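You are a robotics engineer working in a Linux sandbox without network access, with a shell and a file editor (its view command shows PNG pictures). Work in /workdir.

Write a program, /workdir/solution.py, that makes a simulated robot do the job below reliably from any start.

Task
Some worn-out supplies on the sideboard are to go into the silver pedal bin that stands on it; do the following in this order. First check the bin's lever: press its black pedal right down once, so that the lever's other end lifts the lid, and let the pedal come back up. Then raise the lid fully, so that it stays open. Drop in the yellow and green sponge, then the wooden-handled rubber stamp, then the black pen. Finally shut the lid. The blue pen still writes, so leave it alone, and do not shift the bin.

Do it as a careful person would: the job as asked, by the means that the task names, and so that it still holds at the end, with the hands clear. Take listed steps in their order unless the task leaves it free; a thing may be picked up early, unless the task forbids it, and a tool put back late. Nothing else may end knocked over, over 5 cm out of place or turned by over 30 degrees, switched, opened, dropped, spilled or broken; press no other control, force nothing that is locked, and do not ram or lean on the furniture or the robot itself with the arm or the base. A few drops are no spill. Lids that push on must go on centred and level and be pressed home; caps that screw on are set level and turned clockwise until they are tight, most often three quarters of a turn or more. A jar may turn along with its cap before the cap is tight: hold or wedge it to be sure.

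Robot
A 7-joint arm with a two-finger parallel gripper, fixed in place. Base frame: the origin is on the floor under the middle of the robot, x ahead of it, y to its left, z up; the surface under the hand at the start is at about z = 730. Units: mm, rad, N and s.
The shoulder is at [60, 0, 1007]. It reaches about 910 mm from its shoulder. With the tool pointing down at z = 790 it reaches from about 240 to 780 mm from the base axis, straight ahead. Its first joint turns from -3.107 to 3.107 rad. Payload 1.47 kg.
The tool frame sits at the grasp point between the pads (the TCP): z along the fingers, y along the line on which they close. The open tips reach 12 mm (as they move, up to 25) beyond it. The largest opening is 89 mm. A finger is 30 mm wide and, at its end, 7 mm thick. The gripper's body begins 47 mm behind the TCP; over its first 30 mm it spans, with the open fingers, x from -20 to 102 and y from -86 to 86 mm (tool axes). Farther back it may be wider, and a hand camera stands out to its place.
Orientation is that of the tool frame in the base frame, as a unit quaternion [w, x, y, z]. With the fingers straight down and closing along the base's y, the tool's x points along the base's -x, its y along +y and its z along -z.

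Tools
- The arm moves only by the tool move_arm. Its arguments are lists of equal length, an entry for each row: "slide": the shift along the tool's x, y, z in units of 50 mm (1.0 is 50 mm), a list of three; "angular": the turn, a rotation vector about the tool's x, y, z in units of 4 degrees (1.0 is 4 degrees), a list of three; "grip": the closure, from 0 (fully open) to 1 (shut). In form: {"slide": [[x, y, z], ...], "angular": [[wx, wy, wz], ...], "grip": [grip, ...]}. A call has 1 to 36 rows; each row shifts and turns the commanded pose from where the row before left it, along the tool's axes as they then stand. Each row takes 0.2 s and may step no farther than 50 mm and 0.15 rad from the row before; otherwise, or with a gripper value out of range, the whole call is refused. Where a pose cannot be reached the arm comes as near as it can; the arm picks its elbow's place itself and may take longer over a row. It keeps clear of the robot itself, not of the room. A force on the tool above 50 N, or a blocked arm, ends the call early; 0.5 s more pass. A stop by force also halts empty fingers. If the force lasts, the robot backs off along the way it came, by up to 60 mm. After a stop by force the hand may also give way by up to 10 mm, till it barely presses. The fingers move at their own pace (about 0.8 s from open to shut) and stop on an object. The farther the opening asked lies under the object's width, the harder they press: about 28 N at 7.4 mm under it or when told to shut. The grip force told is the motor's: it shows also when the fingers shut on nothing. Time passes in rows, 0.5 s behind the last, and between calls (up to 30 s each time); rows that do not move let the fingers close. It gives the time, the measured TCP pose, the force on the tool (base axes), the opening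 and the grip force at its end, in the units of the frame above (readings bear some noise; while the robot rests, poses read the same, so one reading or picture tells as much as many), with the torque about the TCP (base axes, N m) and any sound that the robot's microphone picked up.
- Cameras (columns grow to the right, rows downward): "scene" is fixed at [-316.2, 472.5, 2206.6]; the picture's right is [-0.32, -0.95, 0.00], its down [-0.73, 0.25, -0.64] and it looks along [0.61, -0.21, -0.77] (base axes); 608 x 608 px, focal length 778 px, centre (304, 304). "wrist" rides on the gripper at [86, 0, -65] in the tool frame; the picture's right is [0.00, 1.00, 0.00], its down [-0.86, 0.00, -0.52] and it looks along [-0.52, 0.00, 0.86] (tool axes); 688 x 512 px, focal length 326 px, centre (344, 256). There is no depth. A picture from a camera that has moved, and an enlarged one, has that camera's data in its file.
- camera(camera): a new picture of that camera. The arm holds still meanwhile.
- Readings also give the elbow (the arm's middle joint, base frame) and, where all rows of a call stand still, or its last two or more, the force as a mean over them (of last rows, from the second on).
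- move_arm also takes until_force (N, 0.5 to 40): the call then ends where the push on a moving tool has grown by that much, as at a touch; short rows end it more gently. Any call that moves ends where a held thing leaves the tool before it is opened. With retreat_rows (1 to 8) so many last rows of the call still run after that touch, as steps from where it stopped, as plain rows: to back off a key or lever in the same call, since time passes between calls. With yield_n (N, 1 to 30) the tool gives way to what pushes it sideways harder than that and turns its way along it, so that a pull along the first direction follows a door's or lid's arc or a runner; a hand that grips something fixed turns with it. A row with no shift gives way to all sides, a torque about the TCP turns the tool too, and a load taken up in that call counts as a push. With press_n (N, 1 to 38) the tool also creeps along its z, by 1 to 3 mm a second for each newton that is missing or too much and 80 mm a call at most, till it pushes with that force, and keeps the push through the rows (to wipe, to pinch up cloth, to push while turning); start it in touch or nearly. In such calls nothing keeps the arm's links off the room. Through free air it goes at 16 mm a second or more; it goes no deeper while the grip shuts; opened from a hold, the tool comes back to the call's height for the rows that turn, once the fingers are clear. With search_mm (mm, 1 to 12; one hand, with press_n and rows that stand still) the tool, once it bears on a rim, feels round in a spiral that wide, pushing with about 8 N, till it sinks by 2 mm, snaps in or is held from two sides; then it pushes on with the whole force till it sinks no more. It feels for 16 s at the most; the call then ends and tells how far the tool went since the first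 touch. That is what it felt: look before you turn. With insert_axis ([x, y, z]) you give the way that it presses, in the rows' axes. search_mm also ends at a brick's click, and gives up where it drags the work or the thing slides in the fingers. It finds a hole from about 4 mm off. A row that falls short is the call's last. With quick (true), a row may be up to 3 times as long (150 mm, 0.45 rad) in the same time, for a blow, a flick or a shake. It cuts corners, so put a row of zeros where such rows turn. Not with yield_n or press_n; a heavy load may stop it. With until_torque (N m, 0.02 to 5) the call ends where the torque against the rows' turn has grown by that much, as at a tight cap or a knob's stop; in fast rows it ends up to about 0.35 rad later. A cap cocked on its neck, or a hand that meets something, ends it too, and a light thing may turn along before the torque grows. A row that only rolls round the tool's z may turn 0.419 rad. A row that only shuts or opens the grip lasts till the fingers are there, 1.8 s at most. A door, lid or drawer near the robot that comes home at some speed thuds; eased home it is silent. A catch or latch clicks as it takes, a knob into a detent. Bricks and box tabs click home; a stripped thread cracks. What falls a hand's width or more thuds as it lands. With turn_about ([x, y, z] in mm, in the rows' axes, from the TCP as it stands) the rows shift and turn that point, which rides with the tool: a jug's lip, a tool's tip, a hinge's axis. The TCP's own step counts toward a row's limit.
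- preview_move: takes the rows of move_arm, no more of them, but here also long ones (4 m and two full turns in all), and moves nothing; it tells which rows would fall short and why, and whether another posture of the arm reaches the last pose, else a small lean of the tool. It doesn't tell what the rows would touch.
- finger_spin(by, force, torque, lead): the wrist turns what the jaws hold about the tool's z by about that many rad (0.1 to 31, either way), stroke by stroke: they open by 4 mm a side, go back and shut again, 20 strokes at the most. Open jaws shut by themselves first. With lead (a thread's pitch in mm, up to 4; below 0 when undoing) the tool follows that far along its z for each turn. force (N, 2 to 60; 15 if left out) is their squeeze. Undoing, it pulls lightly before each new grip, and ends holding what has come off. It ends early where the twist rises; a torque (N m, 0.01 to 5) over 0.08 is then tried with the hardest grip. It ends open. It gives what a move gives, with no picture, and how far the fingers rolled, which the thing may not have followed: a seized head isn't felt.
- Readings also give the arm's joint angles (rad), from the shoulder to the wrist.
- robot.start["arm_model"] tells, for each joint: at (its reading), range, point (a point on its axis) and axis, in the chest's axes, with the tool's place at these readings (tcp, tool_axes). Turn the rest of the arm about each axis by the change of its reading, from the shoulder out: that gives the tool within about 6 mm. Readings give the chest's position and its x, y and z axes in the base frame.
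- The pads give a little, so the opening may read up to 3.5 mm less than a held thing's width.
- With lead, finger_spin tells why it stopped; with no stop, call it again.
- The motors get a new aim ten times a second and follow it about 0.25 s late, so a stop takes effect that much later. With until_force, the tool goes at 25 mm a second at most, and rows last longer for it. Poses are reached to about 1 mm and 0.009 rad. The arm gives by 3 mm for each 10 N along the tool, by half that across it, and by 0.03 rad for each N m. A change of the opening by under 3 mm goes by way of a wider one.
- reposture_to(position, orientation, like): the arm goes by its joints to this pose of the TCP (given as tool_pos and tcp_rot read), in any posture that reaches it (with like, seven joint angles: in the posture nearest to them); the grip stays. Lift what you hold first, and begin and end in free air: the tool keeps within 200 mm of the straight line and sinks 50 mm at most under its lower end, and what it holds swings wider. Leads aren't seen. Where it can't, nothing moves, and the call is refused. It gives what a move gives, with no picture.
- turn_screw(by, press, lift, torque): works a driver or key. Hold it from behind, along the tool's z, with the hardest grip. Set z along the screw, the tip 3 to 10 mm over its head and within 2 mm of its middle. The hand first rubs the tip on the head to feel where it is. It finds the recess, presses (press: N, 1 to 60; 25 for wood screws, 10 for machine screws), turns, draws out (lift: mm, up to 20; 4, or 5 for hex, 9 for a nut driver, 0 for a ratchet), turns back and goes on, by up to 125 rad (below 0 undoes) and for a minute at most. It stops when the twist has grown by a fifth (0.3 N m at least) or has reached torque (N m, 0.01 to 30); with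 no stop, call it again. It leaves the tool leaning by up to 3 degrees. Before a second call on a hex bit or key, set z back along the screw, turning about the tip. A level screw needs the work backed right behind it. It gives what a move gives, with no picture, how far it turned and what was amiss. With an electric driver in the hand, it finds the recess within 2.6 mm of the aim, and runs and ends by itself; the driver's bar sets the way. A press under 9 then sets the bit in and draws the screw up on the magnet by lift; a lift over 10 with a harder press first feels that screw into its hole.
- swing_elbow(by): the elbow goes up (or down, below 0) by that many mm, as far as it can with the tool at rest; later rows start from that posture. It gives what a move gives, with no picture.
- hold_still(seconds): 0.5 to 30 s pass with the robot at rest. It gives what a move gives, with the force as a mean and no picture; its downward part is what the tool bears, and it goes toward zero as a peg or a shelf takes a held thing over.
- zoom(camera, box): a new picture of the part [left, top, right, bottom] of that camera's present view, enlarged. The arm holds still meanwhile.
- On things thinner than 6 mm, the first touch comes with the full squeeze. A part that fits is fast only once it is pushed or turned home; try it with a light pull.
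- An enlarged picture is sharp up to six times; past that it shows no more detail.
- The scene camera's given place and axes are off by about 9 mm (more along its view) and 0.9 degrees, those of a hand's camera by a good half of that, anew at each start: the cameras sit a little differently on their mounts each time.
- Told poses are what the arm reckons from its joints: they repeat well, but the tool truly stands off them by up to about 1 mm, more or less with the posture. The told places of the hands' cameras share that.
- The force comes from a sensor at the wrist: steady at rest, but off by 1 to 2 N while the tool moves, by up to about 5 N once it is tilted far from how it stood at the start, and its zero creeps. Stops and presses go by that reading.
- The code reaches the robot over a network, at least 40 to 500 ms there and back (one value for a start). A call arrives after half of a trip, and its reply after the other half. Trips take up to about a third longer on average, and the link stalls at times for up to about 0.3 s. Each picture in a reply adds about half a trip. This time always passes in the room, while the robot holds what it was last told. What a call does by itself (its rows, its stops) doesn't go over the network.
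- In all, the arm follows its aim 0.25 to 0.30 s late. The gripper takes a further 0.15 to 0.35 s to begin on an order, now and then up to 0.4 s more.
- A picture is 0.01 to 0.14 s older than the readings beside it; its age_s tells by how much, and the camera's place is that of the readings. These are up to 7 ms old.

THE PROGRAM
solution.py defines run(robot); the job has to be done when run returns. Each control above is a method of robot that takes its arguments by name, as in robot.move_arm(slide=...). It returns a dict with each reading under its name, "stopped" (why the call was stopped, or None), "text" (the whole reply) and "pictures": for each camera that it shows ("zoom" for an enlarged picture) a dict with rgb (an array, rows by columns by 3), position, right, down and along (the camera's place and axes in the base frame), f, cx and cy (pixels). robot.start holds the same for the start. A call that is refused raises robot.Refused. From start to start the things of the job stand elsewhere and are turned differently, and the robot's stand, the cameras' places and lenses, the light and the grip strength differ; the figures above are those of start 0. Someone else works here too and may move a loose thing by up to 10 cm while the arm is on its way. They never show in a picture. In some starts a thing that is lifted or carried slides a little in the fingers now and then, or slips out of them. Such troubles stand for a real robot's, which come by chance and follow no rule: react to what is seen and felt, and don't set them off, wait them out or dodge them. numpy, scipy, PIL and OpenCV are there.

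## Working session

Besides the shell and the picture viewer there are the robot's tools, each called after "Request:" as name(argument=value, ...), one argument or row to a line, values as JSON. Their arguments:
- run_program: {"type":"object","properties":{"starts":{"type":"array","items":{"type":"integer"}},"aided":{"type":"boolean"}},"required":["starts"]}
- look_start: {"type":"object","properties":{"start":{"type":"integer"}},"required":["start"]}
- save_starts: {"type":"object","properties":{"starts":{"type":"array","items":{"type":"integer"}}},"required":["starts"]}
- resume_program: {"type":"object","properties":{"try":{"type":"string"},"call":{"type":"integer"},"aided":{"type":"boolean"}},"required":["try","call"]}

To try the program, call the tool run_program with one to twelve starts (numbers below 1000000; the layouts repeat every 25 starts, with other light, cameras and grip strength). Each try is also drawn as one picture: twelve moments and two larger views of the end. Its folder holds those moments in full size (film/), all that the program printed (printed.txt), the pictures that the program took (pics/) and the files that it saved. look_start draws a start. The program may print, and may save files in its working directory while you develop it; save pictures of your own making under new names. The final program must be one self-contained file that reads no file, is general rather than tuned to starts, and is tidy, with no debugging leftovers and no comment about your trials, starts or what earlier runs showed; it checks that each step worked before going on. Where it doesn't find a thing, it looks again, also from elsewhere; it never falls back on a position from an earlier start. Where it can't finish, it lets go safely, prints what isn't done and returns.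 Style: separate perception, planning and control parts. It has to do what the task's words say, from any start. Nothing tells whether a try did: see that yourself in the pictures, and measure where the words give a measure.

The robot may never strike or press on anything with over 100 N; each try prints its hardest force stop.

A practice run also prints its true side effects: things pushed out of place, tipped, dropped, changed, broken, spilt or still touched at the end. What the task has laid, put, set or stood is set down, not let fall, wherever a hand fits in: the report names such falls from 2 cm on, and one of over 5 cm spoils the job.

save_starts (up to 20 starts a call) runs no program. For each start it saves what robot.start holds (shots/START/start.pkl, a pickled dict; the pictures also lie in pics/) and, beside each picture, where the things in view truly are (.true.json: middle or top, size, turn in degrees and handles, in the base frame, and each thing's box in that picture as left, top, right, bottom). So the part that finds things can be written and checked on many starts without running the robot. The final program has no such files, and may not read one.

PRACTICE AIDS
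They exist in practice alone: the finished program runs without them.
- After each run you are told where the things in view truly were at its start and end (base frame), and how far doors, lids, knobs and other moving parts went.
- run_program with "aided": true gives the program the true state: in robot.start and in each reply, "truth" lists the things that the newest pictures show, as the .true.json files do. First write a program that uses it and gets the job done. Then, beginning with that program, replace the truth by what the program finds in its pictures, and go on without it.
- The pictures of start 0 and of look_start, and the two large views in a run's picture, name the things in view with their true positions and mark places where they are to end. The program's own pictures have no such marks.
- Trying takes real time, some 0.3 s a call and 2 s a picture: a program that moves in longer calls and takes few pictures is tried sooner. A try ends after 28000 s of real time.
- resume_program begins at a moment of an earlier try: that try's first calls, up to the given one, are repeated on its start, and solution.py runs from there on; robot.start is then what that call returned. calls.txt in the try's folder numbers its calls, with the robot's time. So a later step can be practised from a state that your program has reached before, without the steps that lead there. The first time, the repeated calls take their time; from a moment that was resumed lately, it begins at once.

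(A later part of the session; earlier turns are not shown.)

```bash
cd /workdir && sed -n 112,150p src/b_perception.py; cat src/d_control.py src/e_job.py
```

```text
        steps = steps[6:-6]
        best = np.argmax(slope * np.maximum(jump, 0) * np.exp(-0.5 * (steps / reach) ** 2), 1)
        found = (jump[np.arange(len(best)), best] > LEAST_CONTRAST) & (best > 0) & (best < len(steps) - 1)
        return np.where(found, steps[best], np.nan)


def line_edges(view, frame, points, along, dark_side):
    """Edges through points in a frame, with the directions in which they run and in which it is dark."""
    pixels, ahead, dark = (view.project(frame.to_base(points + step)) for step in (0, along, dark_side))
    normals = unit((ahead - pixels)[:, ::-1] * [1, -1] + 1e-9)
    return Edges(points, normals * np.where(np.sum(normals * (dark - pixels), 1) > 0, -1, 1)[:, None])


def outline_edges(view, frame, solid):
    """The outline of a dark convex solid in a frame."""
    pixels = view.project(frame.to_base(solid))
    first = cv2.convexHull(pixels.astype(np.float32), returnPoints=False)[:, 0]
    sides = solid[np.roll(first, -1)] - solid[first]
    counts = (np.linalg.norm(sides, axis=1) / 5).astype(int)
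    counts[counts < 3] = 0
    shares = np.concatenate([(np.arange(count) + 0.5) / max(count, 1) for count in counts])[:, None]
    along = np.repeat(sides, counts, 0)
    points = np.repeat(solid[first], counts, 0) + shares * along
    return line_edges(view, frame, points, unit(along), unit(solid.mean(0) - points))


def finger_edges(view):
    """The outlines of the open fingers' ends, in the tool frame."""
    wide, half, tip = FINGER_HALF_WIDTH, view.opening / 2, tip_reach(view.opening) - 1.0
    outer = half + FINGER_THICKNESS
    lines = np.array([[[wide, outer, tip - 14], [wide, outer, tip - 2], [0, -1, 0]],
                      [[wide, outer - 1, tip - 0.5], [wide, outer - 4, tip - 0.5], [0, 0, -1]],
                      [[wide - 4, half, tip], [4 - wide, half, tip], [0, 0, -1]],
                      [[-wide, half, tip - 5], [-wide, half, tip - 28], [1, 0, 0]]])
    start, end, dark_side = np.repeat(np.vstack([lines, lines * [1, -1, 1]]), 6, 0).transpose(1, 0, 2)
    shares = np.resize(np.linspace(0, 1, 6), len(start))[:, None]
    edges = line_edges(view, view.tool, start + shares * (end - start), unit(end - start), dark_side)
    return edges.only(np.full(len(start), view.opening > 35))

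# ======================================================================================
# Control
# ======================================================================================

ROWS_PER_CALL = 36


class Arm:
    """Turns poses into rows, and keeps track of the pose that the robot was last told."""

    def __init__(self, robot):
        self.robot = robot
        self.reading = robot.start
        self.aim = self.pose
        self.opening = FULL_OPENING

    @property
    def pose(self):
        w, x, y, z = self.reading["tcp_rot"]
        return Pose(np.array(self.reading["tool_pos"], float), Rotation.from_quat([x, y, z, w]).as_matrix())

    @property
    def joints(self):
        return np.array(self.reading["joint angles"], float)

    @property
    def width(self):
        return self.reading["width"]

    @property
    def holds_something(self):
        return self.opening == 0 and self.width > 3

    def look(self, camera="wrist"):
        picture = self.robot.camera(camera=camera)["pictures"][camera]
        return View.of(picture, self.width if camera == "wrist" else None)

    def can_follow(self, poses):
        """Asks the robot whether it can go through the poses, which also covers keeping clear of itself."""
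        picks = np.unique(np.linspace(0, len(poses) - 1, ROWS_PER_CALL).round().astype(int))
        try:
            reply = self.robot.preview_move(**self._rows([poses[index] for index in picks]))
        except self.robot.Refused:
            return False
        return "would fall short" not in reply

    def move(self, poses, step, until_force=None, loaded=False):
        """Go through the poses. Gives None on arrival, else why the arm stopped.

        With `loaded`, the tool bears on something, so it may rightly stand off its aim.
        """
        guard = {} if until_force is None else {"until_force": until_force}
        dense = subdivide(self.aim, poses, step, min(0.14, step / 150))
        for first in range(0, len(dense), ROWS_PER_CALL):
            part = dense[first:first + ROWS_PER_CALL]
            self.reading = self.robot.move_arm(**self._rows(part), **guard)
            self.aim = part[-1]
            miss = np.linalg.norm(self.pose.place - self.aim.place)
            twist = np.linalg.norm(turn_between(self.aim.axes, self.pose.axes))
            stopped = self.reading["stopped"]
            if stopped or (not loaded and (miss > 3 or twist > 0.015)):
                self.aim = self.pose
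            if stopped or (not loaded and (miss > 12 or twist > 0.06)):
                return stopped or "the arm fell short"
        return None

    def set_opening(self, opening):
        if opening != self.opening:
            self.opening = opening
            self.reading = self.robot.move_arm(**self._rows([self.aim]))

    def reposture(self, pose, joints):
        x, y, z, w = Rotation.from_matrix(pose.axes).as_quat().tolist()
        try:
            self.reading = self.robot.reposture_to(
                position=pose.place.tolist(), orientation=[w, x, y, z], like=joints.tolist())
        except self.robot.Refused:
            return
        self.aim = self.pose

    def _rows(self, poses):
        pairs = list(zip([self.aim] + poses[:-1], poses))
        return {"slide": [(before.to_local(after.place) / 50).tolist() for before, after in pairs],
                "angular": [(np.degrees(turn_between(before.axes, after.axes)) / 4).tolist() for before, after in pairs],
                "grip": [float(np.clip(1 - self.opening / FULL_OPENING, 0, 1))] * len(poses)}


# ======================================================================================
# The job
# ======================================================================================

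TRIES = 8
TOUCH_FORCE, BUMP_FORCE = 4.0, 8.0
LID_TOLERANCE = np.radians(3.5)
NUDGE = 120.0         # how far someone else may have moved a thing


class Job:
    """The steps of the job. Each looks before it acts and checks its outcome, or raises JobFailed."""

    def __init__(self, robot):
        self.arm = Arm(robot)
        self.start_pose, self.start_joints = self.arm.pose, self.arm.joints
        self.eyes = Eyes(self.arm.look())
        self.planner = Planner(Kinematics(robot.start), self.start_pose.place)
        self.bin = None
        self.items = {}             # those on the table, as last seen
        self.to_go = list(RESTS)    # the names of those not yet in the bin
        self.clear_spots = []       # where items have lain, so that nothing else stands there
        self.taken = None           # the item last taken, and the pose in which it was

    def steps(self):
        return [("find the bin", self.find_bin), ("try the pedal", self.try_pedal),
                ("raise the lid", partial(self.move_lid, LID_OPEN)),
                *[(f"drop in the {name}", partial(self.throw_away, name)) for name in RESTS],
                ("shut the lid", partial(self.move_lid, 0.0))]

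    # ---- Getting about ----

    @property
    def load(self):
        return load_balls(*self.taken) if self.arm.holds_something else None

    def room(self, without=None):
        return Room(self.bin, [item for name, item in self.items.items() if name != without], self.clear_spots)

    def plan(self, options, room):
        """The best option that the robot agrees it can follow from where it is, or None."""
        arm = self.arm
        for plan in self.planner.rank(arm.joints, arm.aim, arm.width, options, room, self.load)[:8]:
            if arm.can_follow(plan.route + [pose for stroke in plan.strokes for pose in stroke.poses]):
                return plan
        return None

    def travel(self, plan):
        """Follow a plan's route, if there is one. Tells whether the hand got there."""
        step = CARRY_STEP if self.arm.holds_something else TRAVEL_STEP
        return plan is not None and not self.arm.move(plan.route, step)

    def go_home(self, room):
        return self.travel(self.plan(home_options(self.start_pose.place), room))

    def go(self, options, room):
        """Go to where the best option begins, if need be from a fresh posture. Gives it, or None if not there."""
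        plan = self.plan(options, room)
        if plan is None and self.go_home(room):
            self.arm.reposture(*self.planner.neutral())
            plan = self.plan(options, room)
        return plan if self.travel(plan) else None

    def views(self, looks):
        """The views from those of the looks that the arm can get to."""
        for look in looks:
            if self.go(look_options(*look), self.room()):
                yield self.arm.look()

    # ---- Finding things ----

    def find_bin(self):
        """Find the bin in a view of either camera, and make sure of it from before its pedal."""
        lid = 0.0 if self.bin is None else self.bin.lid
        for view in self.wide_views():
            guess = self.eyes.search_bin(view)
            if guess is None:
                continue
            self.bin = replace(guess, lid=lid)
            if np.linalg.norm(self.arm.pose.place - self.start_pose.place) < 10:
                self.arm.reposture(*self.planner.neutral())
            for close_view in self.views(bin_looks(self.bin)):
                found = self.eyes.search_bin(close_view)
                found = found and self.eyes.confirm_bin(close_view, replace(found, lid=lid))
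                if found:
                    self.bin = found
                    self.note_items(close_view)
                    return
        raise JobFailed("the bin is not to be seen")

    def wide_views(self):
        yield self.arm.look()
        yield self.arm.look("scene")
        if self.bin is not None:
            if not self.go_home(self.room()):
                return
            self.arm.reposture(self.start_pose, self.start_joints)
        for pose in sweep_poses(self.start_pose):
            self.arm.move([pose], CARRY_STEP)
            yield self.arm.look()

    def bin_in_place(self, with_pedal=True):
        """Check the bin's place with a fresh view. If it is no longer there, find it again and say no."""
        found = self.eyes.confirm_bin(self.arm.look(), self.bin, with_pedal)
        if found is None:
            self.find_bin()
            return False
        self.bin = found
        return True

    def see_lid(self):
        """Find out how the lid stands: from here, else from elsewhere."""
        for view in itertools.chain([self.arm.look()], self.views(lid_looks(self.bin))):
            angle = self.eyes.lid_angle(view, self.bin)
            if angle is not None:
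                self.bin = replace(self.bin, lid=min(angle, LID_OPEN))
                return
        raise JobFailed("the lid is not to be seen")

    def note_items(self, view, sought=None):
        """Note where the view shows the items still to go, and give their names. Only the sought one may be far off."""
        seen = []
        for name in self.to_go:
            before = self.items.get(name)
            item = self.eyes.find_item(view, self.bin, name, before)
            if item and (before is None or name == sought or item.distance_to(before) < NUDGE):
                self.items[name] = item
                self.clear_spots.append(item.frame.place)
                seen.append(name)
        return seen

    def search(self, name):
        """Look for an item from here, from over its last place and all round the bin. Tells whether it is found."""
        self.arm.set_opening(FULL_OPENING)
        spot = self.items[name].frame.place if name in self.items else None
        views = itertools.chain([self.arm.look()], self.views(search_looks(self.bin, spot)))
        return any(name in self.note_items(view, sought=name) for view in views)

    # ---- The pedal ----

    def try_pedal(self):
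        """Press the pedal till its stop is felt, see the lid lifted, and ease the pedal back up."""
        arm = self.arm
        axes, start = self.touch_pedal()
        top = arm.pose.place[2]
        arm.move([arm.aim.shifted(-17 * UP)], 2.5, until_force=20.0, loaded=True)
        for _ in range(3):
            stopped = arm.move([arm.aim.shifted(-PEDAL_TRAVEL * UP)], FEEL_STEP, until_force=5.0, loaded=True)
            travel = top - arm.pose.place[2]
            if stopped and travel > PEDAL_TRAVEL - 3:
                break
        lid_stayed_down = self.eyes.mouth_looks_shut(arm.look("scene"), self.bin)
        arm.move([pedal_pose(self.bin, axes, -8.0)], FEEL_STEP, loaded=True)
        arm.move([pedal_pose(self.bin, axes, 0.0)], FEEL_STEP / 10, loaded=True)
        arm.move([pedal_pose(self.bin, axes, 12.0), start], NEAR_STEP)
        if not stopped or not PEDAL_TRAVEL - 3 < travel < PEDAL_TRAVEL + 8:
            raise JobFailed(f"the pedal was not felt at its stop, after {travel:.0f} mm")
        if lid_stayed_down:
            print("The pedal went right down, but the scene camera did not show the lid rising.")
        self.bin_in_place()

    def touch_pedal(self):
        """Set the shut fingers on the pedal's tread. Gives the tool's axes and the pose to go back to."""
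        arm = self.arm
        for _ in range(TRIES):
            arm.set_opening(0.0)
            plan = self.go(pedal_options(self.bin), replace(self.room(), pedal_top=PEDAL_TOP - PEDAL_TRAVEL))
            if plan is None or not self.bin_in_place():
                continue
            over, on, under = (pedal_pose(self.bin, plan.choice, height) for height in (12.0, 0.0, -9.0))
            if not arm.move([over], LID_STEP, until_force=BUMP_FORCE):
                touched = arm.move([under], FEEL_STEP, until_force=TOUCH_FORCE)
                if touched and abs(arm.pose.place[2] - on.place[2]) < 5:
                    return plan.choice, plan.start
            arm.move([plan.start], NEAR_STEP)
        raise JobFailed("the fingers do not meet the pedal")

    # ---- The lid ----

    def move_lid(self, goal):
        for _ in range(TRIES):
            self.arm.set_opening(LID_OPENING)
            plan = self.go(lid_options(self.bin, goal), self.room())
            if plan is not None and self.tab_in_place():
                self.bin = replace(self.bin, lid=self.swing_lid(plan.choice, goal))
            self.see_lid()
            if abs(self.bin.lid - goal) < LID_TOLERANCE:
                return
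        raise JobFailed(f"the lid stands at {np.degrees(self.bin.lid):.0f} degrees")

    def tab_in_place(self):
        """Whether a fresh view agrees with where the hand is about to go for the lid's tab."""
        if self.bin.lid == 0:
            return self.bin_in_place(with_pedal=False)
        angle = self.eyes.lid_angle(self.arm.look(), self.bin)
        return angle is None or abs(angle - self.bin.lid) < LID_SLACK

    def swing_lid(self, hold, goal):
        """Take the lid to `goal`; at a bump, leave it where it rests by itself. Gives the angle it should now have."""
        arm, option = self.arm, lid_option(self.bin, hold, goal)
        entry, *strokes = option.strokes
        if arm.move(entry.poses, entry.step, until_force=BUMP_FORCE):
            arm.move([option.start], NEAR_STEP)
            return self.bin.lid
        if not any(arm.move(stroke.poses, stroke.step, until_force=BUMP_FORCE) for stroke in strokes):
            return goal
        angle = lid_angle_at(self.bin, hold, arm.pose)
        for stroke in lid_release(self.bin, hold, angle):
            arm.move(stroke.poses, stroke.step, until_force=2 * BUMP_FORCE)
        return 0.0 if angle < LID_STAYS else angle

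    # ---- The items ----

    def throw_away(self, name):
        """Get an item into the bin. Whenever it is missed or slips away, it is looked for again."""
        lost_over_bin = False
        for attempt in range(TRIES):
            if (attempt or name not in self.items) and not self.search(name):
                if not lost_over_bin:
                    raise JobFailed(f"the {name} is not to be seen")
                print(f"The {name} slipped out over the bin and is not on the table: it is taken to be in the bin.")
                break
            if self.pick_up(name):
                if self.drop_in(name):
                    break
                lost_over_bin = np.linalg.norm((self.arm.pose.place - self.bin.mouth)[:2]) < BIN_RADIUS + 60
        else:
            raise JobFailed(f"the {name} could not be taken or held")
        self.to_go.remove(name)
        del self.items[name]

    def pick_up(self, name):
        """One try at taking an item. Tells whether it is in the hand."""
        arm, item = self.arm, self.items[name]
        arm.set_opening(FULL_OPENING)
        plan = self.go(grip_options(item), self.room(name))
        if plan is None or name not in self.note_items(arm.look()):
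            return False
        item = item.as_corrected_by(self.items[name])
        plan = item and self.plan([grip_option(item, plan.choice)], self.room(name))
        if plan is None:
            return False
        arm.set_opening(plan.strokes[0].opening)
        if self.reach_for(item, plan) and self.eyes.still_there(arm.look(), item):
            self.taken = item, arm.pose
            arm.set_opening(0.0)
            if not arm.holds_something or arm.width > item.rest.grip_width + 8:
                arm.set_opening(plan.strokes[0].opening)
        arm.move([plan.strokes[0].poses[-1] if arm.holds_something else plan.start], NEAR_STEP)
        return arm.holds_something

    def reach_for(self, item, plan):
        """Go down round an item, and tell whether the fingers got there.

        For a thin item they feel for the table, and rise again by as much as they will sink when they shut.
        """
        arm, pose = self.arm, plan.strokes[0].poses[0]
        sinking = fingertip_depth(pose.axes, item.rest.grip_width) - fingertip_depth(pose.axes, arm.opening)
        if arm.move([plan.start, pose.backed_off(12)], LID_STEP, until_force=TOUCH_FORCE):
            return False
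        way = [pose, pose.shifted(-(sinking + 9) * UP)] if item.rest.thin else [pose]
        if arm.move(way, FEEL_STEP, until_force=TOUCH_FORCE):
            if arm.pose.place[2] > pose.place[2] + 3:
                return False
            arm.move([arm.aim.shifted((max(sinking, 0) + 0.4) * UP)], FEEL_STEP)
        return True

    def drop_in(self, name):
        """Carry what is in the hand into the bin's mouth and let it go. Tells whether it was held till then."""
        arm = self.arm
        plan = self.go(drop_options(self.bin, self.load, self.items[name].rest.grip_width), self.room(name))
        if plan is not None and arm.holds_something and not self.eyes.mouth_looks_shut(arm.look(), self.bin):
            stroke = plan.strokes[0]
            inside = not arm.move(stroke.poses[:1], LID_STEP, until_force=BUMP_FORCE) and arm.holds_something
            if inside:
                arm.set_opening(stroke.opening)
            arm.move([plan.start], NEAR_STEP)
            arm.set_opening(0.0)
            if inside and not arm.holds_something:
                return True
        if arm.holds_something:
            self.put_back()
            self.find_bin()
            self.see_lid()
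            if self.bin.lid < LID_OPEN - LID_TOLERANCE:
                self.move_lid(LID_OPEN)
        return False

    def put_back(self):
        """Set what is in the hand down where it was taken from."""
        arm, (item, pose) = self.arm, self.taken
        start = pose.backed_off(LOOK_HEIGHT)
        if self.go([Option(start)], self.room(item.name)):
            arm.move([pose], LID_STEP, until_force=TOUCH_FORCE)
            arm.set_opening(min(FULL_OPENING, item.rest.grip_width + 28))
            arm.move([start], NEAR_STEP)
        if arm.holds_something:
            raise JobFailed(f"there is no free way to set the {item.name} down")

    def withdraw(self):
        """End with the hand empty and clear of everything."""
        if self.arm.holds_something:
            self.put_back()
        if self.bin is not None:
            self.go_home(self.room())


def run(robot):
    job = Job(robot)
    steps = job.steps()
    try:
        while steps:
            steps[0][1]()
            steps.pop(0)
    except (JobFailed, robot.Refused) as trouble:
        print(f"Stopped: {trouble}. Not done: {', '.join(name for name, _ in steps)}.")
    try:
        job.withdraw()
    except (JobFailed, robot.Refused) as trouble:
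        print(f"The hand could not withdraw: {trouble}.")
```

```bash
cd /workdir && cat src/c_planning.py
```

```text
# ======================================================================================
# Planning
# ======================================================================================

NEUTRAL_JOINTS = np.array([0.0, -0.5, 0.0, 1.7, 0.0, 1.9, 0.0])
LEAST_CLEARANCE, AMPLE_CLEARANCE = 4.0, 45.0
BATCH = 36                    # of options that are weighed at a time
CLUTTER_HEIGHT = 110.0        # reckoned with wherever the table is not known to be clear
TRAVEL_HEIGHT = TABLE_Z + BIN_HEIGHT + 110.0
LOOK_HEIGHT = 85.0            # of the hand over a grip, for the last look
TIP_GAP = 1.5                 # between the fingertips and the table
LID_OPENING = 46.0            # of the fingers while they have the lid's tab between them
LID_OVERLAP = 17.0            # of the lower finger with the tab
TRAVEL_STEP, CARRY_STEP, NEAR_STEP, LID_STEP, FEEL_STEP = 36.0, 24.0, 14.0, 5.0, 1.5      # mm in a row of 0.2 s

# Balls round the hand, as x, y, z, radius in the tool frame.
HAND_BALLS = np.array([
    [0, 0, -250, 42], [0, 0, -210, 44], [0, 0, -170, 42], [0, 15, -125, 38], [0, -15, -125, 38],
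    [0, 25, -85, 34], [0, -25, -85, 34], [92, 0, -70, 22], [60, 0, -100, 14], [-48, 0, -105, 26]], float)


@dataclass
class Stroke:
    """Straight moves through some poses. With `touching`, the fingers are meant to meet something."""
    poses: list
    opening: float = FULL_OPENING
    touching: bool = False
    step: float = NEAR_STEP


@dataclass
class Option:
    """One way to do a step: where it begins, the strokes from there, and how much it is disliked."""
    start: Pose
    strokes: list = field(default_factory=list)
    dislike: float = 0.0
    choice: object = None
    route: list = None


def subdivide(start, poses, step, angle_step):
    """The poses along straight moves from `start` through `poses`, no farther apart than the steps."""
    dense = []
    for goal in poses:
        shift, rotation = goal.place - start.place, turn_between(start.axes, goal.axes)
        count = max(1, int(np.ceil(max(np.linalg.norm(shift) / step, np.linalg.norm(rotation) / angle_step))))
        shares = np.arange(1, count + 1)[:, None] / count
        dense += map(Pose, start.place + shares * shift, start.axes @ turn(shares * rotation))
        start = goal
    return dense


class Kinematics:
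    """The arm's geometry, for many postures at once."""

    def __init__(self, start):
        model, chest = start["arm_model"], np.array(start["chest position"], float)
        self.zero = np.array(model["at"], float)
        self.limits = np.array(model["range"], float)
        self.points = np.array(model["point"], float) + chest
        self.axes = unit(model["axis"])
        self.tcp = np.array(model["tcp"], float) + chest
        self.tool = Rotation.from_matrix(np.array(model["tool_axes"], float).T).as_matrix()
        self.shoulder = self.points[1]

    def forward(self, joints):
        """TCP, tool axes, and a point on and the direction of each joint's axis."""
        rotation, shift = np.tile(np.eye(3), (len(joints), 1, 1)), np.zeros((len(joints), 3))
        points, axes = [], []
        for index, (point, axis) in enumerate(zip(self.points, self.axes)):
            points.append(rotation @ point + shift)
            axes.append(rotation @ axis)
            rotation = rotation @ turn(np.outer(joints[:, index] - self.zero[index], axis))
            shift = points[-1] - rotation @ point
        return rotation @ self.tcp + shift, rotation @ self.tool, np.stack(points, 1), np.stack(axes, 1)

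    def follow(self, joints, place, axes, rounds=3):
        """Move to a pose as the arm does, by the least joint motion. Gives the joints and the miss in mm."""
        for _ in range(rounds):
            tcp, tool, points, joint_axes = self.forward(joints)
            twist = 0.5 * np.cross(tool, axes, axis=1).sum(2)
            error = np.hstack([(place - tcp) / 1000, twist])
            jacobian = np.concatenate([np.cross(joint_axes, tcp[:, None] - points) / 1000, joint_axes], 2)
            gram = jacobian.transpose(0, 2, 1) @ jacobian + 1e-5 * np.eye(6)
            joints = joints + np.clip((jacobian @ np.linalg.solve(gram, error[..., None]))[..., 0], -0.5, 0.5)
        return joints, np.linalg.norm(error * [1000, 1000, 1000, 250, 250, 250], axis=1)

    def arm_balls(self, joints):
        """Balls round the elbow, the forearm and the wrist, as (postures, balls, 4)."""
        _, _, points, axes = self.forward(joints)
        elbow, wrist, forearm, bend = points[:, 3], points[:, 5], axes[:, 4], axes[:, 5]
        balls = [(elbow - 60 * axes[:, 3], 58), (elbow + 60 * axes[:, 3], 58), (wrist + 10 * bend, 44),
                 (wrist - 60 * bend, 42), (wrist - 70 * forearm - 60 * bend, 36)]
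        balls += [(wrist - back * forearm, 52) for back in (130, 190, 250, 310)]
        return np.stack([np.column_stack([centre, np.full(len(centre), radius)]) for centre, radius in balls], 1)


def linkage_balls(opening):
    """Balls round the fingers' links, then the six round the fingers, as (openings, balls, 4)."""
    half, reach, one = opening / 2, tip_reach(opening), np.ones_like(opening)
    sides = (1, -1)
    links = [[0 * one, side * (44 + 0.55 * half), -66 * one, 20 * one] for side in sides]
    links += [[0 * one, side * (half + 16), reach - 52, 19 * one] for side in sides]
    fingers = [[0 * one, side * (half + 3), reach - 28, 15 * one] for side in sides]
    fingers += [[x * one, side * (half + 3), reach - 7, 8 * one] for side in sides for x in (-9, 9)]
    return np.array(links + fingers).transpose(2, 0, 1)


def box_distance(points, low, high):
    outside = np.maximum(np.asarray(low) - points, points - np.asarray(high))
    return np.linalg.norm(np.maximum(outside, 0), axis=-1) + np.minimum(outside.max(-1), 0)


def cylinder_distance(points, radius, bottom, top, bore=None):
    """Distance from an upright cylinder round the origin, or from a tube if it has a bore."""
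    section = np.stack([np.hypot(points[..., 0], points[..., 1]), points[..., 2]], -1)
    return box_distance(section, [-radius if bore is None else bore, bottom], [radius, top])


@dataclass
class Room:
    """What the arm has to keep clear of."""
    bin: Bin
    items: list = field(default_factory=list)
    clear_spots: list = field(default_factory=list)
    pedal_top: float = PEDAL_TOP

    def distance(self, points, hollow=False):
        """From the bin, its lid and the items. `hollow` lets the hand into the open bin."""
        local, on_lid = self.bin.frame.to_local(points), self.bin.lid_frame().to_local(points)
        on_disc = on_lid + [HINGE[0], 0, 0]
        distances = [
            cylinder_distance(local, BIN_RADIUS + 2, -100, BIN_HEIGHT, BIN_RADIUS - 12 if hollow else None),
            box_distance(local, [0, -PEDAL_HALF_WIDTH, -100], [PEDAL_FAR, PEDAL_HALF_WIDTH, self.pedal_top]),
            cylinder_distance(on_disc, BIN_RADIUS + 1, LID_UNDERSIDE, LID_EDGE_TOP),
            cylinder_distance(on_disc, BIN_RADIUS - 30, LID_UNDERSIDE, LID_DOME_TOP),
            box_distance(on_lid, [TAB_NEAR, -TAB_HALF_WIDTH, TAB_BOTTOM], [TAB_FAR, TAB_HALF_WIDTH, TAB_TOP])]
        for item in self.items:
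            corners = np.vstack(item.rest.parts)
            distances.append(box_distance(item.frame.to_local(points), corners.min(0), corners.max(0)))
        return np.min(distances, 0)

    def wall_distance(self, points):
        return self.bin.frame.to_local(points)[..., 0] + ROOM_BEHIND_BIN

    def clutter_distance(self, points):
        """From whatever may stand beside the stretch of table that the job's things lie on."""
        across = self.bin.frame.to_local(points)[..., 1]
        known = [-BIN_RADIUS, BIN_RADIUS] + [self.bin.frame.to_local(spot)[1] for spot in self.clear_spots]
        inside = np.minimum(across - min(known), max(known) - across) + 120.0
        above = points[..., 2] - TABLE_Z - CLUTTER_HEIGHT
        return np.hypot(np.maximum(inside, 0), np.maximum(above, 0)) + np.minimum(np.maximum(inside, above), 0)


def crowding(clearance):
    """Cost of passing near something, infinite where it is too near."""
    shortfall = np.clip(1 - clearance / AMPLE_CLEARANCE, 0, None)
    return np.where(clearance < LEAST_CLEARANCE, np.inf, 20 * shortfall ** 2)


class Planner:
    """Picks, among the options for a step, the one that the arm can do with most room to spare."""

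    def __init__(self, kinematics, home):
        self.kinematics = kinematics
        self.home = home

    def rank(self, joints, pose, opening, options, room, load=None):
        """The options that can be done, best first, each with a route from `pose`. `load` are balls in the hand."""
        tracks = self._stack([self._track(option.start, [Stroke([option.start], opening)] + option.strokes)
                              for option in options])
        rough = self._hand_cost(tracks, room, load) + self._reach_cost(tracks) + [option.dislike for option in options]
        order = np.argsort(rough)[:min(8 * BATCH, np.isfinite(rough).sum())]
        plans = []
        for first in range(0, len(order), BATCH):
            if plans and plans[0].dislike < rough[order[first]] + 5:
                break
            batch = [replace(options[index], route=route) for index in order[first:first + BATCH]
                     for route in self._routes(pose, options[index].start, room)]
            plans = sorted(plans + self._weigh(joints, pose, opening, batch, room, load), key=lambda plan: plan.dislike)
        return plans

    def neutral(self):
        """A pose at the home place, and joints for it that are far from all their limits."""
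        outward = unit((self.home - self.kinematics.shoulder) * [1, 1, 0])
        joints = NEUTRAL_JOINTS + np.arctan2(outward[1], outward[0]) * np.eye(7)[0]
        return Pose(self.home, tool_axes(-UP, np.cross(outward, UP))), joints

    def _weigh(self, joints, pose, opening, plans, room, load):
        """The plans that can be done, with all their costs. Loads are carried the short way, over the table."""
        tracks = self._stack([self._track(pose, [Stroke(plan.route, opening)] + plan.strokes) for plan in plans])
        lengths = np.linalg.norm(np.diff(tracks[0][..., :2], axis=1), axis=2).sum(1)
        costs = self._hand_cost(tracks, room, load) + [plan.dislike for plan in plans]
        forward = room.bin.frame.to_local(tracks[0])[..., 0]
        costs += 0.001 * lengths if load is None else 0.02 * lengths + 0.15 * (forward.max(1) - forward[:, 0])
        fit = np.flatnonzero(np.isfinite(costs))
        if len(fit):
            costs[fit] += self._arm_cost(joints, [values[fit] for values in tracks], room)
        return [replace(plan, dislike=cost) for plan, cost in zip(plans, costs) if np.isfinite(cost)]

    def _routes(self, start, goal, room):
        """Ways from one pose to another: straight, over the top, slanting up, round the front, by the home place."""
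        top = max(start.place[2], goal.place[2], TRAVEL_HEIGHT)
        before_bin = room.bin.frame.to_base([BIN_RADIUS + 170, 0, 0])
        before_bin[2] = max(start.place[2], goal.place[2])
        over = [np.append(pose.place[:2], top) for pose in (start, goal)]
        slanting = 0.6 * over[0] + 0.4 * over[1] + 30 * room.bin.front
        swing = np.cross(start.axes[:, 2], goal.axes[:, 2])
        swing *= np.arctan2(np.linalg.norm(swing), start.axes[:, 2] @ goal.axes[:, 2]) / (np.linalg.norm(swing) + 1e-12)
        roll = turn_between(turn(swing) @ start.axes, goal.axes)[2]
        rolls = [roll] if abs(roll) < 1.0 else [roll, roll - np.sign(roll) * 2 * np.pi]
        for vias, roll in itertools.product(([], over, [slanting], [before_bin], [self.home]), rolls):
            corners = np.array([start.place, *vias, goal.place])
            lengths = np.cumsum(np.append(0, np.linalg.norm(np.diff(corners, axis=0), axis=1) + 1e-3))
            shares = np.union1d(lengths / lengths[-1], np.linspace(0, 1, 2 + int(abs(roll) * 1.5)))[1:, None]
            places = np.column_stack([np.interp(shares[:, 0] * lengths[-1], lengths, axis) for axis in corners.T])
            yield list(map(Pose, places, turn(shares * swing) @ start.axes @ turn(shares * roll * UP)))

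    @staticmethod
    def _track(pose, strokes):
        samples = []
        for stroke in strokes:
            samples += [(sample.place, sample.axes, stroke.opening, stroke.touching)
                        for sample in subdivide(pose, stroke.poses, 30.0, 0.2)]
            pose = stroke.poses[-1]
        return samples

    @staticmethod
    def _stack(tracks):
        length = max(map(len, tracks))
        padded = [track + track[-1:] * (length - len(track)) for track in tracks]
        return [np.array([[sample[part] for sample in track] for track in padded]) for part in range(4)]

    def _reach_cost(self, tracks):
        """Rough cost of stretching the arm out or folding it up, from where the wrist has to be."""
        places, axes, _, _ = tracks
        to_wrist = places - 247 * axes[..., 2] - self.kinematics.shoulder
        along = np.sum(to_wrist * axes[..., 2], -1)
        aside = np.sqrt(np.maximum(np.sum(to_wrist ** 2, -1) - along ** 2, 0))
        stretch, fold = np.hypot(along, aside - 76).max(1), np.hypot(along, aside).min(1)
        cost = np.clip((stretch - 590) / 25, 0, None) ** 2 + np.clip((260 - fold) / 30, 0, None) ** 2
        return np.where(stretch > 648, np.inf, cost)

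    def _hand_cost(self, tracks, room, load):
        places, axes, openings, touching = tracks
        links = linkage_balls(openings.ravel()).reshape(*openings.shape, -1, 4)
        rigid = HAND_BALLS if load is None else np.vstack([load, HAND_BALLS])
        balls = np.concatenate([np.broadcast_to(rigid, (*openings.shape, *rigid.shape)), links], 2)
        centres = places[:, :, None] + balls[..., :3] @ axes.transpose(0, 1, 3, 2)
        radii = balls[..., 3]
        in_bin = touching[..., None] & (load is not None)
        things = np.where(in_bin, room.distance(centres, hollow=True), room.distance(centres)) - radii
        table = centres[..., 2] - TABLE_Z - radii
        base = np.linalg.norm((centres - self.kinematics.shoulder) * [1, 1, 0], axis=-1) - 90 - radii
        base = np.where(centres[..., 2] < self.kinematics.shoulder[2] + 200, base, np.inf)
        clearance = np.minimum(np.minimum(things, table + 10), base)
        if load is None:
            clearance[..., -6:] = np.where(touching[..., None], np.inf, clearance[..., -6:])
        clearance = np.minimum(clearance, room.wall_distance(centres) - radii + 10)
        clutter = np.clip(1 - (room.clutter_distance(centres) - radii) / 20, 0, 3).max((1, 2))
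        nearest = clearance.min(2)
        return crowding(nearest.min(1)) + crowding(nearest).mean(1) + 3 * clutter

    def _arm_cost(self, joints, tracks, room):
        places, axes, _, _ = tracks
        joints = np.tile(joints, (len(places), 1))
        low, high = self.kinematics.limits.T
        travel, jerk, miss = np.zeros((3, len(places)))
        margin, clearance = np.full((2, len(places)), np.inf)
        for index in range(places.shape[1]):
            before = joints
            joints, missed = self.kinematics.follow(joints, places[:, index], axes[:, index])
            moved = np.abs(joints - before)
            travel, jerk, miss = travel + moved.sum(1), np.maximum(jerk, moved.max(1)), np.maximum(miss, missed)
            margin = np.minimum(margin, np.minimum(joints - low, high - joints).min(1))
            balls = self.kinematics.arm_balls(joints)
            centres = balls[..., :3]
            distance = np.min([room.distance(centres), room.wall_distance(centres), room.clutter_distance(centres)], 0)
            clearance = np.minimum(clearance, (distance - balls[..., 3]).min(1))
        awkward = np.abs(joints - NEUTRAL_JOINTS)[:, [2, 4]].sum(1)
        cost = (crowding(clearance - 5) + 0.12 * travel + 0.5 * awkward + 20 * np.clip(jerk - 0.3, 0, None)
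                + 8 * np.clip(1 - margin / 0.35, 0, None) ** 2)
        return np.where((miss > 1.5) | (margin < 0.04), np.inf, cost)


def leanings(direction, angles, count):
    """Directions that lean from `direction` by the given degrees, to `count` sides; with the lean in degrees."""
    across = unit(np.cross(direction, [0.31, 0.95, 0.0]))
    for angle in angles:
        for side in np.linspace(0, 2 * np.pi, count if angle else 1, endpoint=False):
            yield turn(turn(direction * side) @ across * np.radians(angle)) @ direction, angle


def look_options(target, direction, distance, leans=(0, 15, 30)):
    """Poses in which the hand's camera has `target` in the middle of its picture."""
    options = []
    for view, lean in leanings(unit(direction), leans, 6):
        for roll in np.linspace(0, 2 * np.pi, 8, endpoint=False):
            axes = tool_axes(view, np.array([0.31, 0.95, 0.0])) @ turn(UP * roll) @ CAMERA_AXES.T
            pose = Pose(target - view * distance - axes @ CAMERA_PLACE, axes)
            options.append(Option(pose, dislike=lean / 6 + 2 * (1 + axes[2, 2])))
    return options


def looks_round(bin_, looks):
    """Looks, each a target, a direction and a distance, from the bin's frame into the base frame."""
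    return [(bin_.frame.to_base(target), bin_.frame.axes @ direction, distance) for target, direction, distance in looks]


def bin_looks(bin_):
    """Looks that show the pedal, both bands and the table beside the bin."""
    return looks_round(bin_, [((130, 0, 200), (-0.8, side, -1), 400) for side in (0, 0.5, -0.5)])


def lid_looks(bin_):
    """Looks that show the mouth, and then the place where a raised lid's tab stands."""
    tab = HINGE + TAB_NEAR * UP
    return looks_round(bin_, [((40, 0, BIN_HEIGHT - 30), (-0.8, 0, -1), 350)]
                       + [(tab, (-1, side, 0), 300) for side in (-0.5, 0.5, 0)])


def search_looks(bin_, spot=None):
    """Looks that cover the table round the bin, beginning over `spot`."""
    looks = looks_round(bin_, [
        ((130, 0, 150), (-0.8, 0, -1), 420), ((90, 210, 0), (-0.3, -0.1, -1), 400), ((90, -230, 0), (-0.3, 0.1, -1), 400),
        ((-90, 200, 0), (-0.4, -0.3, -1), 380), ((-90, -230, 0), (-0.8, 0, -1), 420), ((200, 0, 0), (-0.6, 0, -1), 300)])
    return looks if spot is None else [(spot, -0.3 * bin_.front - UP, 300)] + looks


def home_options(home):
    return [Option(Pose(home, tool_axes(-UP, heading(yaw)))) for yaw in np.radians(np.arange(0, 360, 45))]


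def sweep_poses(pose):
    """A pose swung round the robot's own axis, to look for the bin when nothing is known of it."""
    swings = [turn(UP * angle) for angle in np.radians([20, 40, 20, 0, -20, -40, -20, 0])]
    return [Pose(swing @ pose.place, swing @ pose.axes) for swing in swings]


def pedal_pose(bin_, axes, height):
    """The pose with the shut fingers' lowest edge `height` over the pedal's tread."""
    corners = box_corners([-FINGER_HALF_WIDTH, -7, tip_reach(0.0)], [FINGER_HALF_WIDTH, 7, tip_reach(0.0)]) @ axes.T
    lowest = corners[np.argsort(corners[:, 2])[:4]].mean(0)
    lowest[2] = corners[:, 2].min()
    return Pose(bin_.frame.to_base([PEDAL_FAR - 17, 0, PEDAL_TOP + height]) - lowest, axes)


def pedal_option(bin_, axes, dislike=0.0):
    over, down = pedal_pose(bin_, axes, 12.0), pedal_pose(bin_, axes, -PEDAL_TRAVEL)
    start = over.backed_off(LOOK_HEIGHT)
    return Option(start, [Stroke([over, down, over, start], 0.0, touching=True)], dislike, axes)


def pedal_options(bin_):
    """The hand leans back from the bin, which stands right behind the pedal."""
    options = []
    for lean, swing, roll in itertools.product((20, 27, 34), (-25, 0, 25), (0, 90, 180, 270)):
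        away = heading(bin_.yaw + np.radians(swing))
        pointing = -UP * np.cos(np.radians(lean)) - away * np.sin(np.radians(lean))
        axes = tool_axes(pointing, away) @ turn(UP * np.radians(roll))
        options.append(pedal_option(bin_, axes, lean / 10 + abs(swing) / 25))
    return options


@dataclass(frozen=True)
class LidHold:
    """How the open fingers keep the lid's tab loosely between them all along its arc.

    `around` is how far to the tab's side the hand stands, and `under` how far it comes from beneath the
    lid, each in degrees with the lid shut and with it open. The camera is kept away from the lid.
    """
    around: tuple
    under: tuple

    def pose(self, bin_, angle):
        """The pose in which the lower finger bears the lid at `angle`, on the tab and clear of the lid's rim."""
        share = np.clip(angle / LID_OPEN, 0, 1)
        around, under = (np.radians(np.interp(share, [0, 1], ends)) for ends in (self.around, self.under))
        pointing = -heading(around) * np.cos(under) + UP * np.sin(under)
        upper = tool_axes(pointing, UP)[:, 1]
        tip = np.array([TAB_FAR - LID_OVERLAP + FINGER_HALF_WIDTH * abs(np.sin(around)),
                        (TAB_HALF_WIDTH - 13 - LID_OPENING * max(np.sin(under), 0)) * np.sin(around),
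                        TAB_BOTTOM + LID_OVERLAP * min(np.tan(under), 0)])
        tcp = tip + upper * LID_OPENING / 2 - pointing * tip_reach(LID_OPENING)
        lid = bin_.lid_frame(angle)
        return Pose(lid.to_base(tcp), lid.axes @ tool_axes(pointing, np.sign(self.around[1]) * UP))


LID_SLACK = np.radians(2.2)       # the lower finger keeps this far from the lid on its way in and out
LID_STAYS = np.radians(85.0)      # from here on the lid stands by itself
LID_EASING = np.radians(6.0)      # the last of its way down, which is taken slowly
LID_STANDOFF = 70.0


def lid_arc(bin_, hold, first, last):
    count = 2 + int(abs(last - first) / np.radians(5))
    return [hold.pose(bin_, angle) for angle in np.linspace(first, last, count)]


def lid_release(bin_, hold, angle):
    """Strokes that free the hand from the lid at `angle`. A lid that would fall is eased down first."""
    strokes = []
    if angle < LID_STAYS:
        easing = min(angle, LID_EASING)
        strokes = [Stroke(lid_arc(bin_, hold, angle, easing), LID_OPENING, True, LID_STEP),
                   Stroke(lid_arc(bin_, hold, easing, -LID_SLACK), LID_OPENING, True, FEEL_STEP)]
    free = hold.pose(bin_, -LID_SLACK if strokes else angle - LID_SLACK)
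    return strokes + [Stroke([free, free.backed_off(LID_STANDOFF)], LID_OPENING, True, LID_STEP)]


def lid_angle_at(bin_, hold, pose):
    """The lid's angle at which a hold has the hand nearest to `pose`."""
    return min(np.linspace(0, LID_OPEN, 95), key=lambda angle: np.linalg.norm(hold.pose(bin_, angle).place - pose.place))


def lid_option(bin_, hold, goal, dislike=0.0):
    """Go in at the tab, take the lid from where it is to `goal`, and come out."""
    last = max(goal - LID_SLACK / 2, LID_EASING)
    arc = lid_arc(bin_, hold, bin_.lid - LID_SLACK, last)
    strokes = [Stroke(poses, LID_OPENING, True, LID_STEP) for poses in (arc[:1], arc[1:])]
    return Option(arc[0].backed_off(LID_STANDOFF), strokes + lid_release(bin_, hold, last), dislike, hold)


def lid_options(bin_, goal):
    """To pull an open lid forward, the upper finger has to reach behind the tab, so the hand comes from its side."""
    open_arounds = (70, 90, 105) if goal else (90, 105)
    return [lid_option(bin_, LidHold((side * shut_around, side * open_around), (shut_under, open_under)), goal,
                       shut_around / 30 + (open_under - 35) / 20)
            for side, shut_around, open_around, shut_under, open_under
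            in itertools.product((1, -1), (0, 20, 40), open_arounds, (-10, -25), (35, 45))]


def fingertip_depth(axes, opening):
    """How far under the TCP the fingertips' lowest corner is."""
    x, y, z = np.abs(axes[2])
    return x * FINGER_HALF_WIDTH + y * (opening / 2 + 5) + z * tip_reach(opening)


@dataclass(frozen=True)
class Grip:
    """How the hand stands to an item, in degrees: turned about the vertical, then leaning about its y and x.

    `along` is how far from the item's spot it takes hold, in mm along the item.
    """
    yaw: float
    lean_y: float
    lean_x: float
    along: float = 0.0

    def opening(self, item):
        askew = 0.0 if item.rest.any_way_round else abs(np.tan(np.radians(self.yaw)))
        return min(FULL_OPENING, item.rest.grip_width + 28.0 + 2 * FINGER_HALF_WIDTH * askew)

    def pose(self, item):
        """The pose for gripping, with the fingertips no lower than just over the table, also as they shut.

        Leaning fingers take a low thing with their lower corners.
        """
        rest, (yaw, lean_y, lean_x) = item.rest, np.radians([self.yaw, self.lean_y, self.lean_x])
        axes = tool_axes(-UP, heading(item.yaw + yaw + np.pi / 2)) @ turn([0, lean_y, 0]) @ turn([lean_x, 0, 0])
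        slope = axes[2, 0]
        off_middle = max(0.0, FINGER_HALF_WIDTH - rest.grip_height / (2 * abs(slope) + 1e-6))
        pinch = [-np.sign(slope) * off_middle, 0, LONGEST_REACH - rest.grip_depth]
        place = item.frame.to_base([self.along, 0, rest.grip_height]) - axes @ pinch
        depth = fingertip_depth(axes, np.linspace(0, self.opening(item), 5)).max()
        return Pose(np.append(place[:2], max(place[2], TABLE_Z + TIP_GAP + depth)), axes)


def grip_option(item, grip, dislike=0.0):
    pose = grip.pose(item)
    stroke = Stroke([pose, pose.shifted(LOOK_HEIGHT * UP)], grip.opening(item), touching=True)
    return Option(pose.backed_off(LOOK_HEIGHT), [stroke], dislike, grip)


def grip_options(item):
    """Thin things need both fingertips near the table, so the hand hardly leans across them.

    They may lie askew between the fingers, which turn them straight as they shut.
    """
    if item.rest.any_way_round:
        yaws, askews, alongs, leans_x, lean_x_scale = range(0, 360, 30), (0,), (0,), (0, -15, 15, -28, 28), 12
    elif item.rest.thin:
        yaws, askews, alongs, leans_x, lean_x_scale = (0, 180), range(-45, 46, 15), (0, -25, 25), (0, -5, 5, -10, 10), 3
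    else:
        yaws, askews, alongs, leans_x, lean_x_scale = (0, 180), (0, -12, 12), (0,), range(-24, 25, 8), 7
    return [grip_option(item, Grip(yaw + askew, lean_y, lean_x, along),
                        (askew / 15) ** 2 + (along / 15) ** 2 + (lean_y / 17) ** 2 + (lean_x / lean_x_scale) ** 2)
            for yaw, askew, along, lean_y, lean_x in itertools.product(yaws, askews, alongs, range(-48, 49, 12), leans_x)]


def load_balls(item, grip):
    """Balls round a held item, in the tool frame."""
    points = grip.to_local(item.points)
    return np.column_stack([points, np.full(len(points), 4.0)])[::max(1, len(points) // 16)]


def drop_option(bin_, axes, load, opening, dislike=0.0):
    """Lower the held thing into the middle of the bin's mouth, and come back up."""
    held = load[:, :3] @ axes.T
    middle = (held.min(0) + held.max(0)) / 2
    inside = Pose(bin_.mouth + 8 * bin_.front - middle * [1, 1, 0] - 10 * UP, axes)
    start = inside.shifted(UP * (55 - held[:, 2].min()))
    return Option(start, [Stroke([inside, start], opening + 25, touching=True)], dislike, axes)


def drop_options(bin_, load, opening):
    return [drop_option(bin_, tool_axes(pointing, heading(yaw)), load, opening, lean / 12)
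            for pointing, lean in leanings(-UP, (0, 14, 28, 42), 8)
            for yaw in bin_.yaw + np.linspace(0, 2 * np.pi, 8, endpoint=False)]
```

```bash
cd /workdir && cat src/z_debug.py rep.py; ls runs; ls old
```

```text
# ---- development only ----
import time as _time
_log = []
def _wrap(cls, name, show):
    plain = getattr(cls, name)
    def wrapped(self, *a, **k):
        t0 = _time.process_time()
        out = plain(self, *a, **k)
        try:
            line = show(self, out, *a, **k)
        except Exception as e:
            line = f"logerr {e!r}"
        with open("log.txt", "a") as f:
            f.write(f"{cls.__name__}.{name} [{_time.process_time()-t0:.1f}s] {line}\n")
        return out
    setattr(cls, name, wrapped)
def _b(b):
    return b and f"({b.x:.1f},{b.y:.1f},{np.degrees(b.yaw):.1f},lid {np.degrees(b.lid):.1f})"
def _i(i):
    return i and f"{i.name}({i.x:.1f},{i.y:.1f},{np.degrees(i.yaw):.0f},w{i.rest.grip_width},m{i.match:.2f})"
def _r(s):
    r = s.reading
    snd = [l for l in r.get("text", "").splitlines() if "sound" in l.lower() or "heard" in l.lower()]
    return f"t={r['time_s']} at {np.round(s.pose.place,1)} w={s.width} F={r['contact_force']} {snd or ''}"
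_wrap(Arm, "move", lambda s, o, poses, step, **k: f"n={len(poses)} step={step} {k} -> {o} {_r(s)}")
_wrap(Arm, "set_opening", lambda s, o, w: f"{w:.1f} {_r(s)}")
_wrap(Arm, "reposture", lambda s, o, *a: _r(s))
_wrap(Arm, "can_follow", lambda s, o, *a: o)
_wrap(Arm, "look", lambda s, o, *a: a)
_wrap(Planner, "rank", lambda s, o, *a: f"{len(o)} plans " + (f"best {o[0].dislike:.1f} {o[0].choice if not isinstance(o[0].choice, np.ndarray) else ''}" if o else ""))
_wrap(Eyes, "search_bin", lambda s, o, *a: _b(o))
_wrap(Eyes, "confirm_bin", lambda s, o, *a: f"{_b(o)} mount {np.round(s.mount,3)}")
_wrap(Eyes, "lid_angle", lambda s, o, *a: o if o is None else f"{np.degrees(o):.1f}")
_wrap(Eyes, "mouth_looks_shut", lambda s, o, *a: o)
_wrap(Eyes, "find_item", lambda s, o, v, b, n, *a: f"{n}: {_i(o)}")
_wrap(Eyes, "still_there", lambda s, o, *a: o)
for _n in ("find_bin", "try_pedal", "move_lid", "throw_away", "pick_up", "drop_in", "put_back", "search", "withdraw"):
    _wrap(Job, _n, lambda s, o, *a: f"==== {a} -> {o}")
"""Short digest of the logs of some runs."""
import sys,re,glob
for d in sys.argv[1:]:
    print('##',d, open(d+'/printed.txt').read().strip()[:400])
    try: L=open(d+'/log.txt').read().splitlines()
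    except FileNotFoundError: continue
    step=[]; 
    for l in L:
        l=re.sub(r'the force on the tool changed.*got','',l)
        if l.startswith('Job.'):
            n=l.split()[0][4:]
            if n in('search','put_back') or (n in('pick_up','drop_in') and l.endswith('False')): print('   ',l[:150])
            if n in('find_bin','try_pedal','move_lid','throw_away'): step.append(n[:5])
        elif l.startswith('Planner.rank'):
            m=re.search(r'\] (\d+) plans(?: best ([\d.]+))?',l)
            if int(m[1])==0 or float(m[2])>20: print('   ',len(step),l[:150])
        elif l.startswith('Arm.can_follow') and 'False' in l: print('   ',len(step),l)
        elif l.startswith('Arm.reposture') and step: print('   ',len(step),l[:120])
        elif l.startswith('Arm.move'):
            if ('-> None' not in l and not('step=1.5' in l and len(step) in(1,5) and 'stopped in row' in l and 'left' not in l)) or 'heard' in l and 'click' not in l: print('   ',len(step),l[:230])
        elif l.startswith('Eyes.still_there') and 'False' in l: print('   ',len(step),l)
        elif l.startswith(('Eyes.confirm_bin','Eyes.search_bin')) and '] None' in l: print('   ',len(step),l[:60])
    print('    lid', [l.split()[-1] for l in L if l.startswith('Eyes.lid_angle')], 'widths',[re.search(r'w=([\d.]+)',l)[1] for l in L if l.startswith('Arm.set_opening') and l.split()[2]=='0.0'])
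003_start0
004_start16
005_start0
006_start2
007_start3
008_start1
008_start10
008_start23
008_start4
008_start6
008_start7
008_start8
008_start9
009_start0
010_start1
010_start17
010_start23
010_start4
010_start6
010_start8
011_start17
012_start100
012_start101
012_start102
012_start103
012_start104
012_start105
012_start106
012_start115
012_start116
012_start117
012_start119
012_start123
013_start107
013_start108
013_start116
013_start123
013_start126
013_start129
013_start131
013_start140
013_start141
013_start4
b_truth.py
e_job_v1.py
solution_aided.py
src1
```

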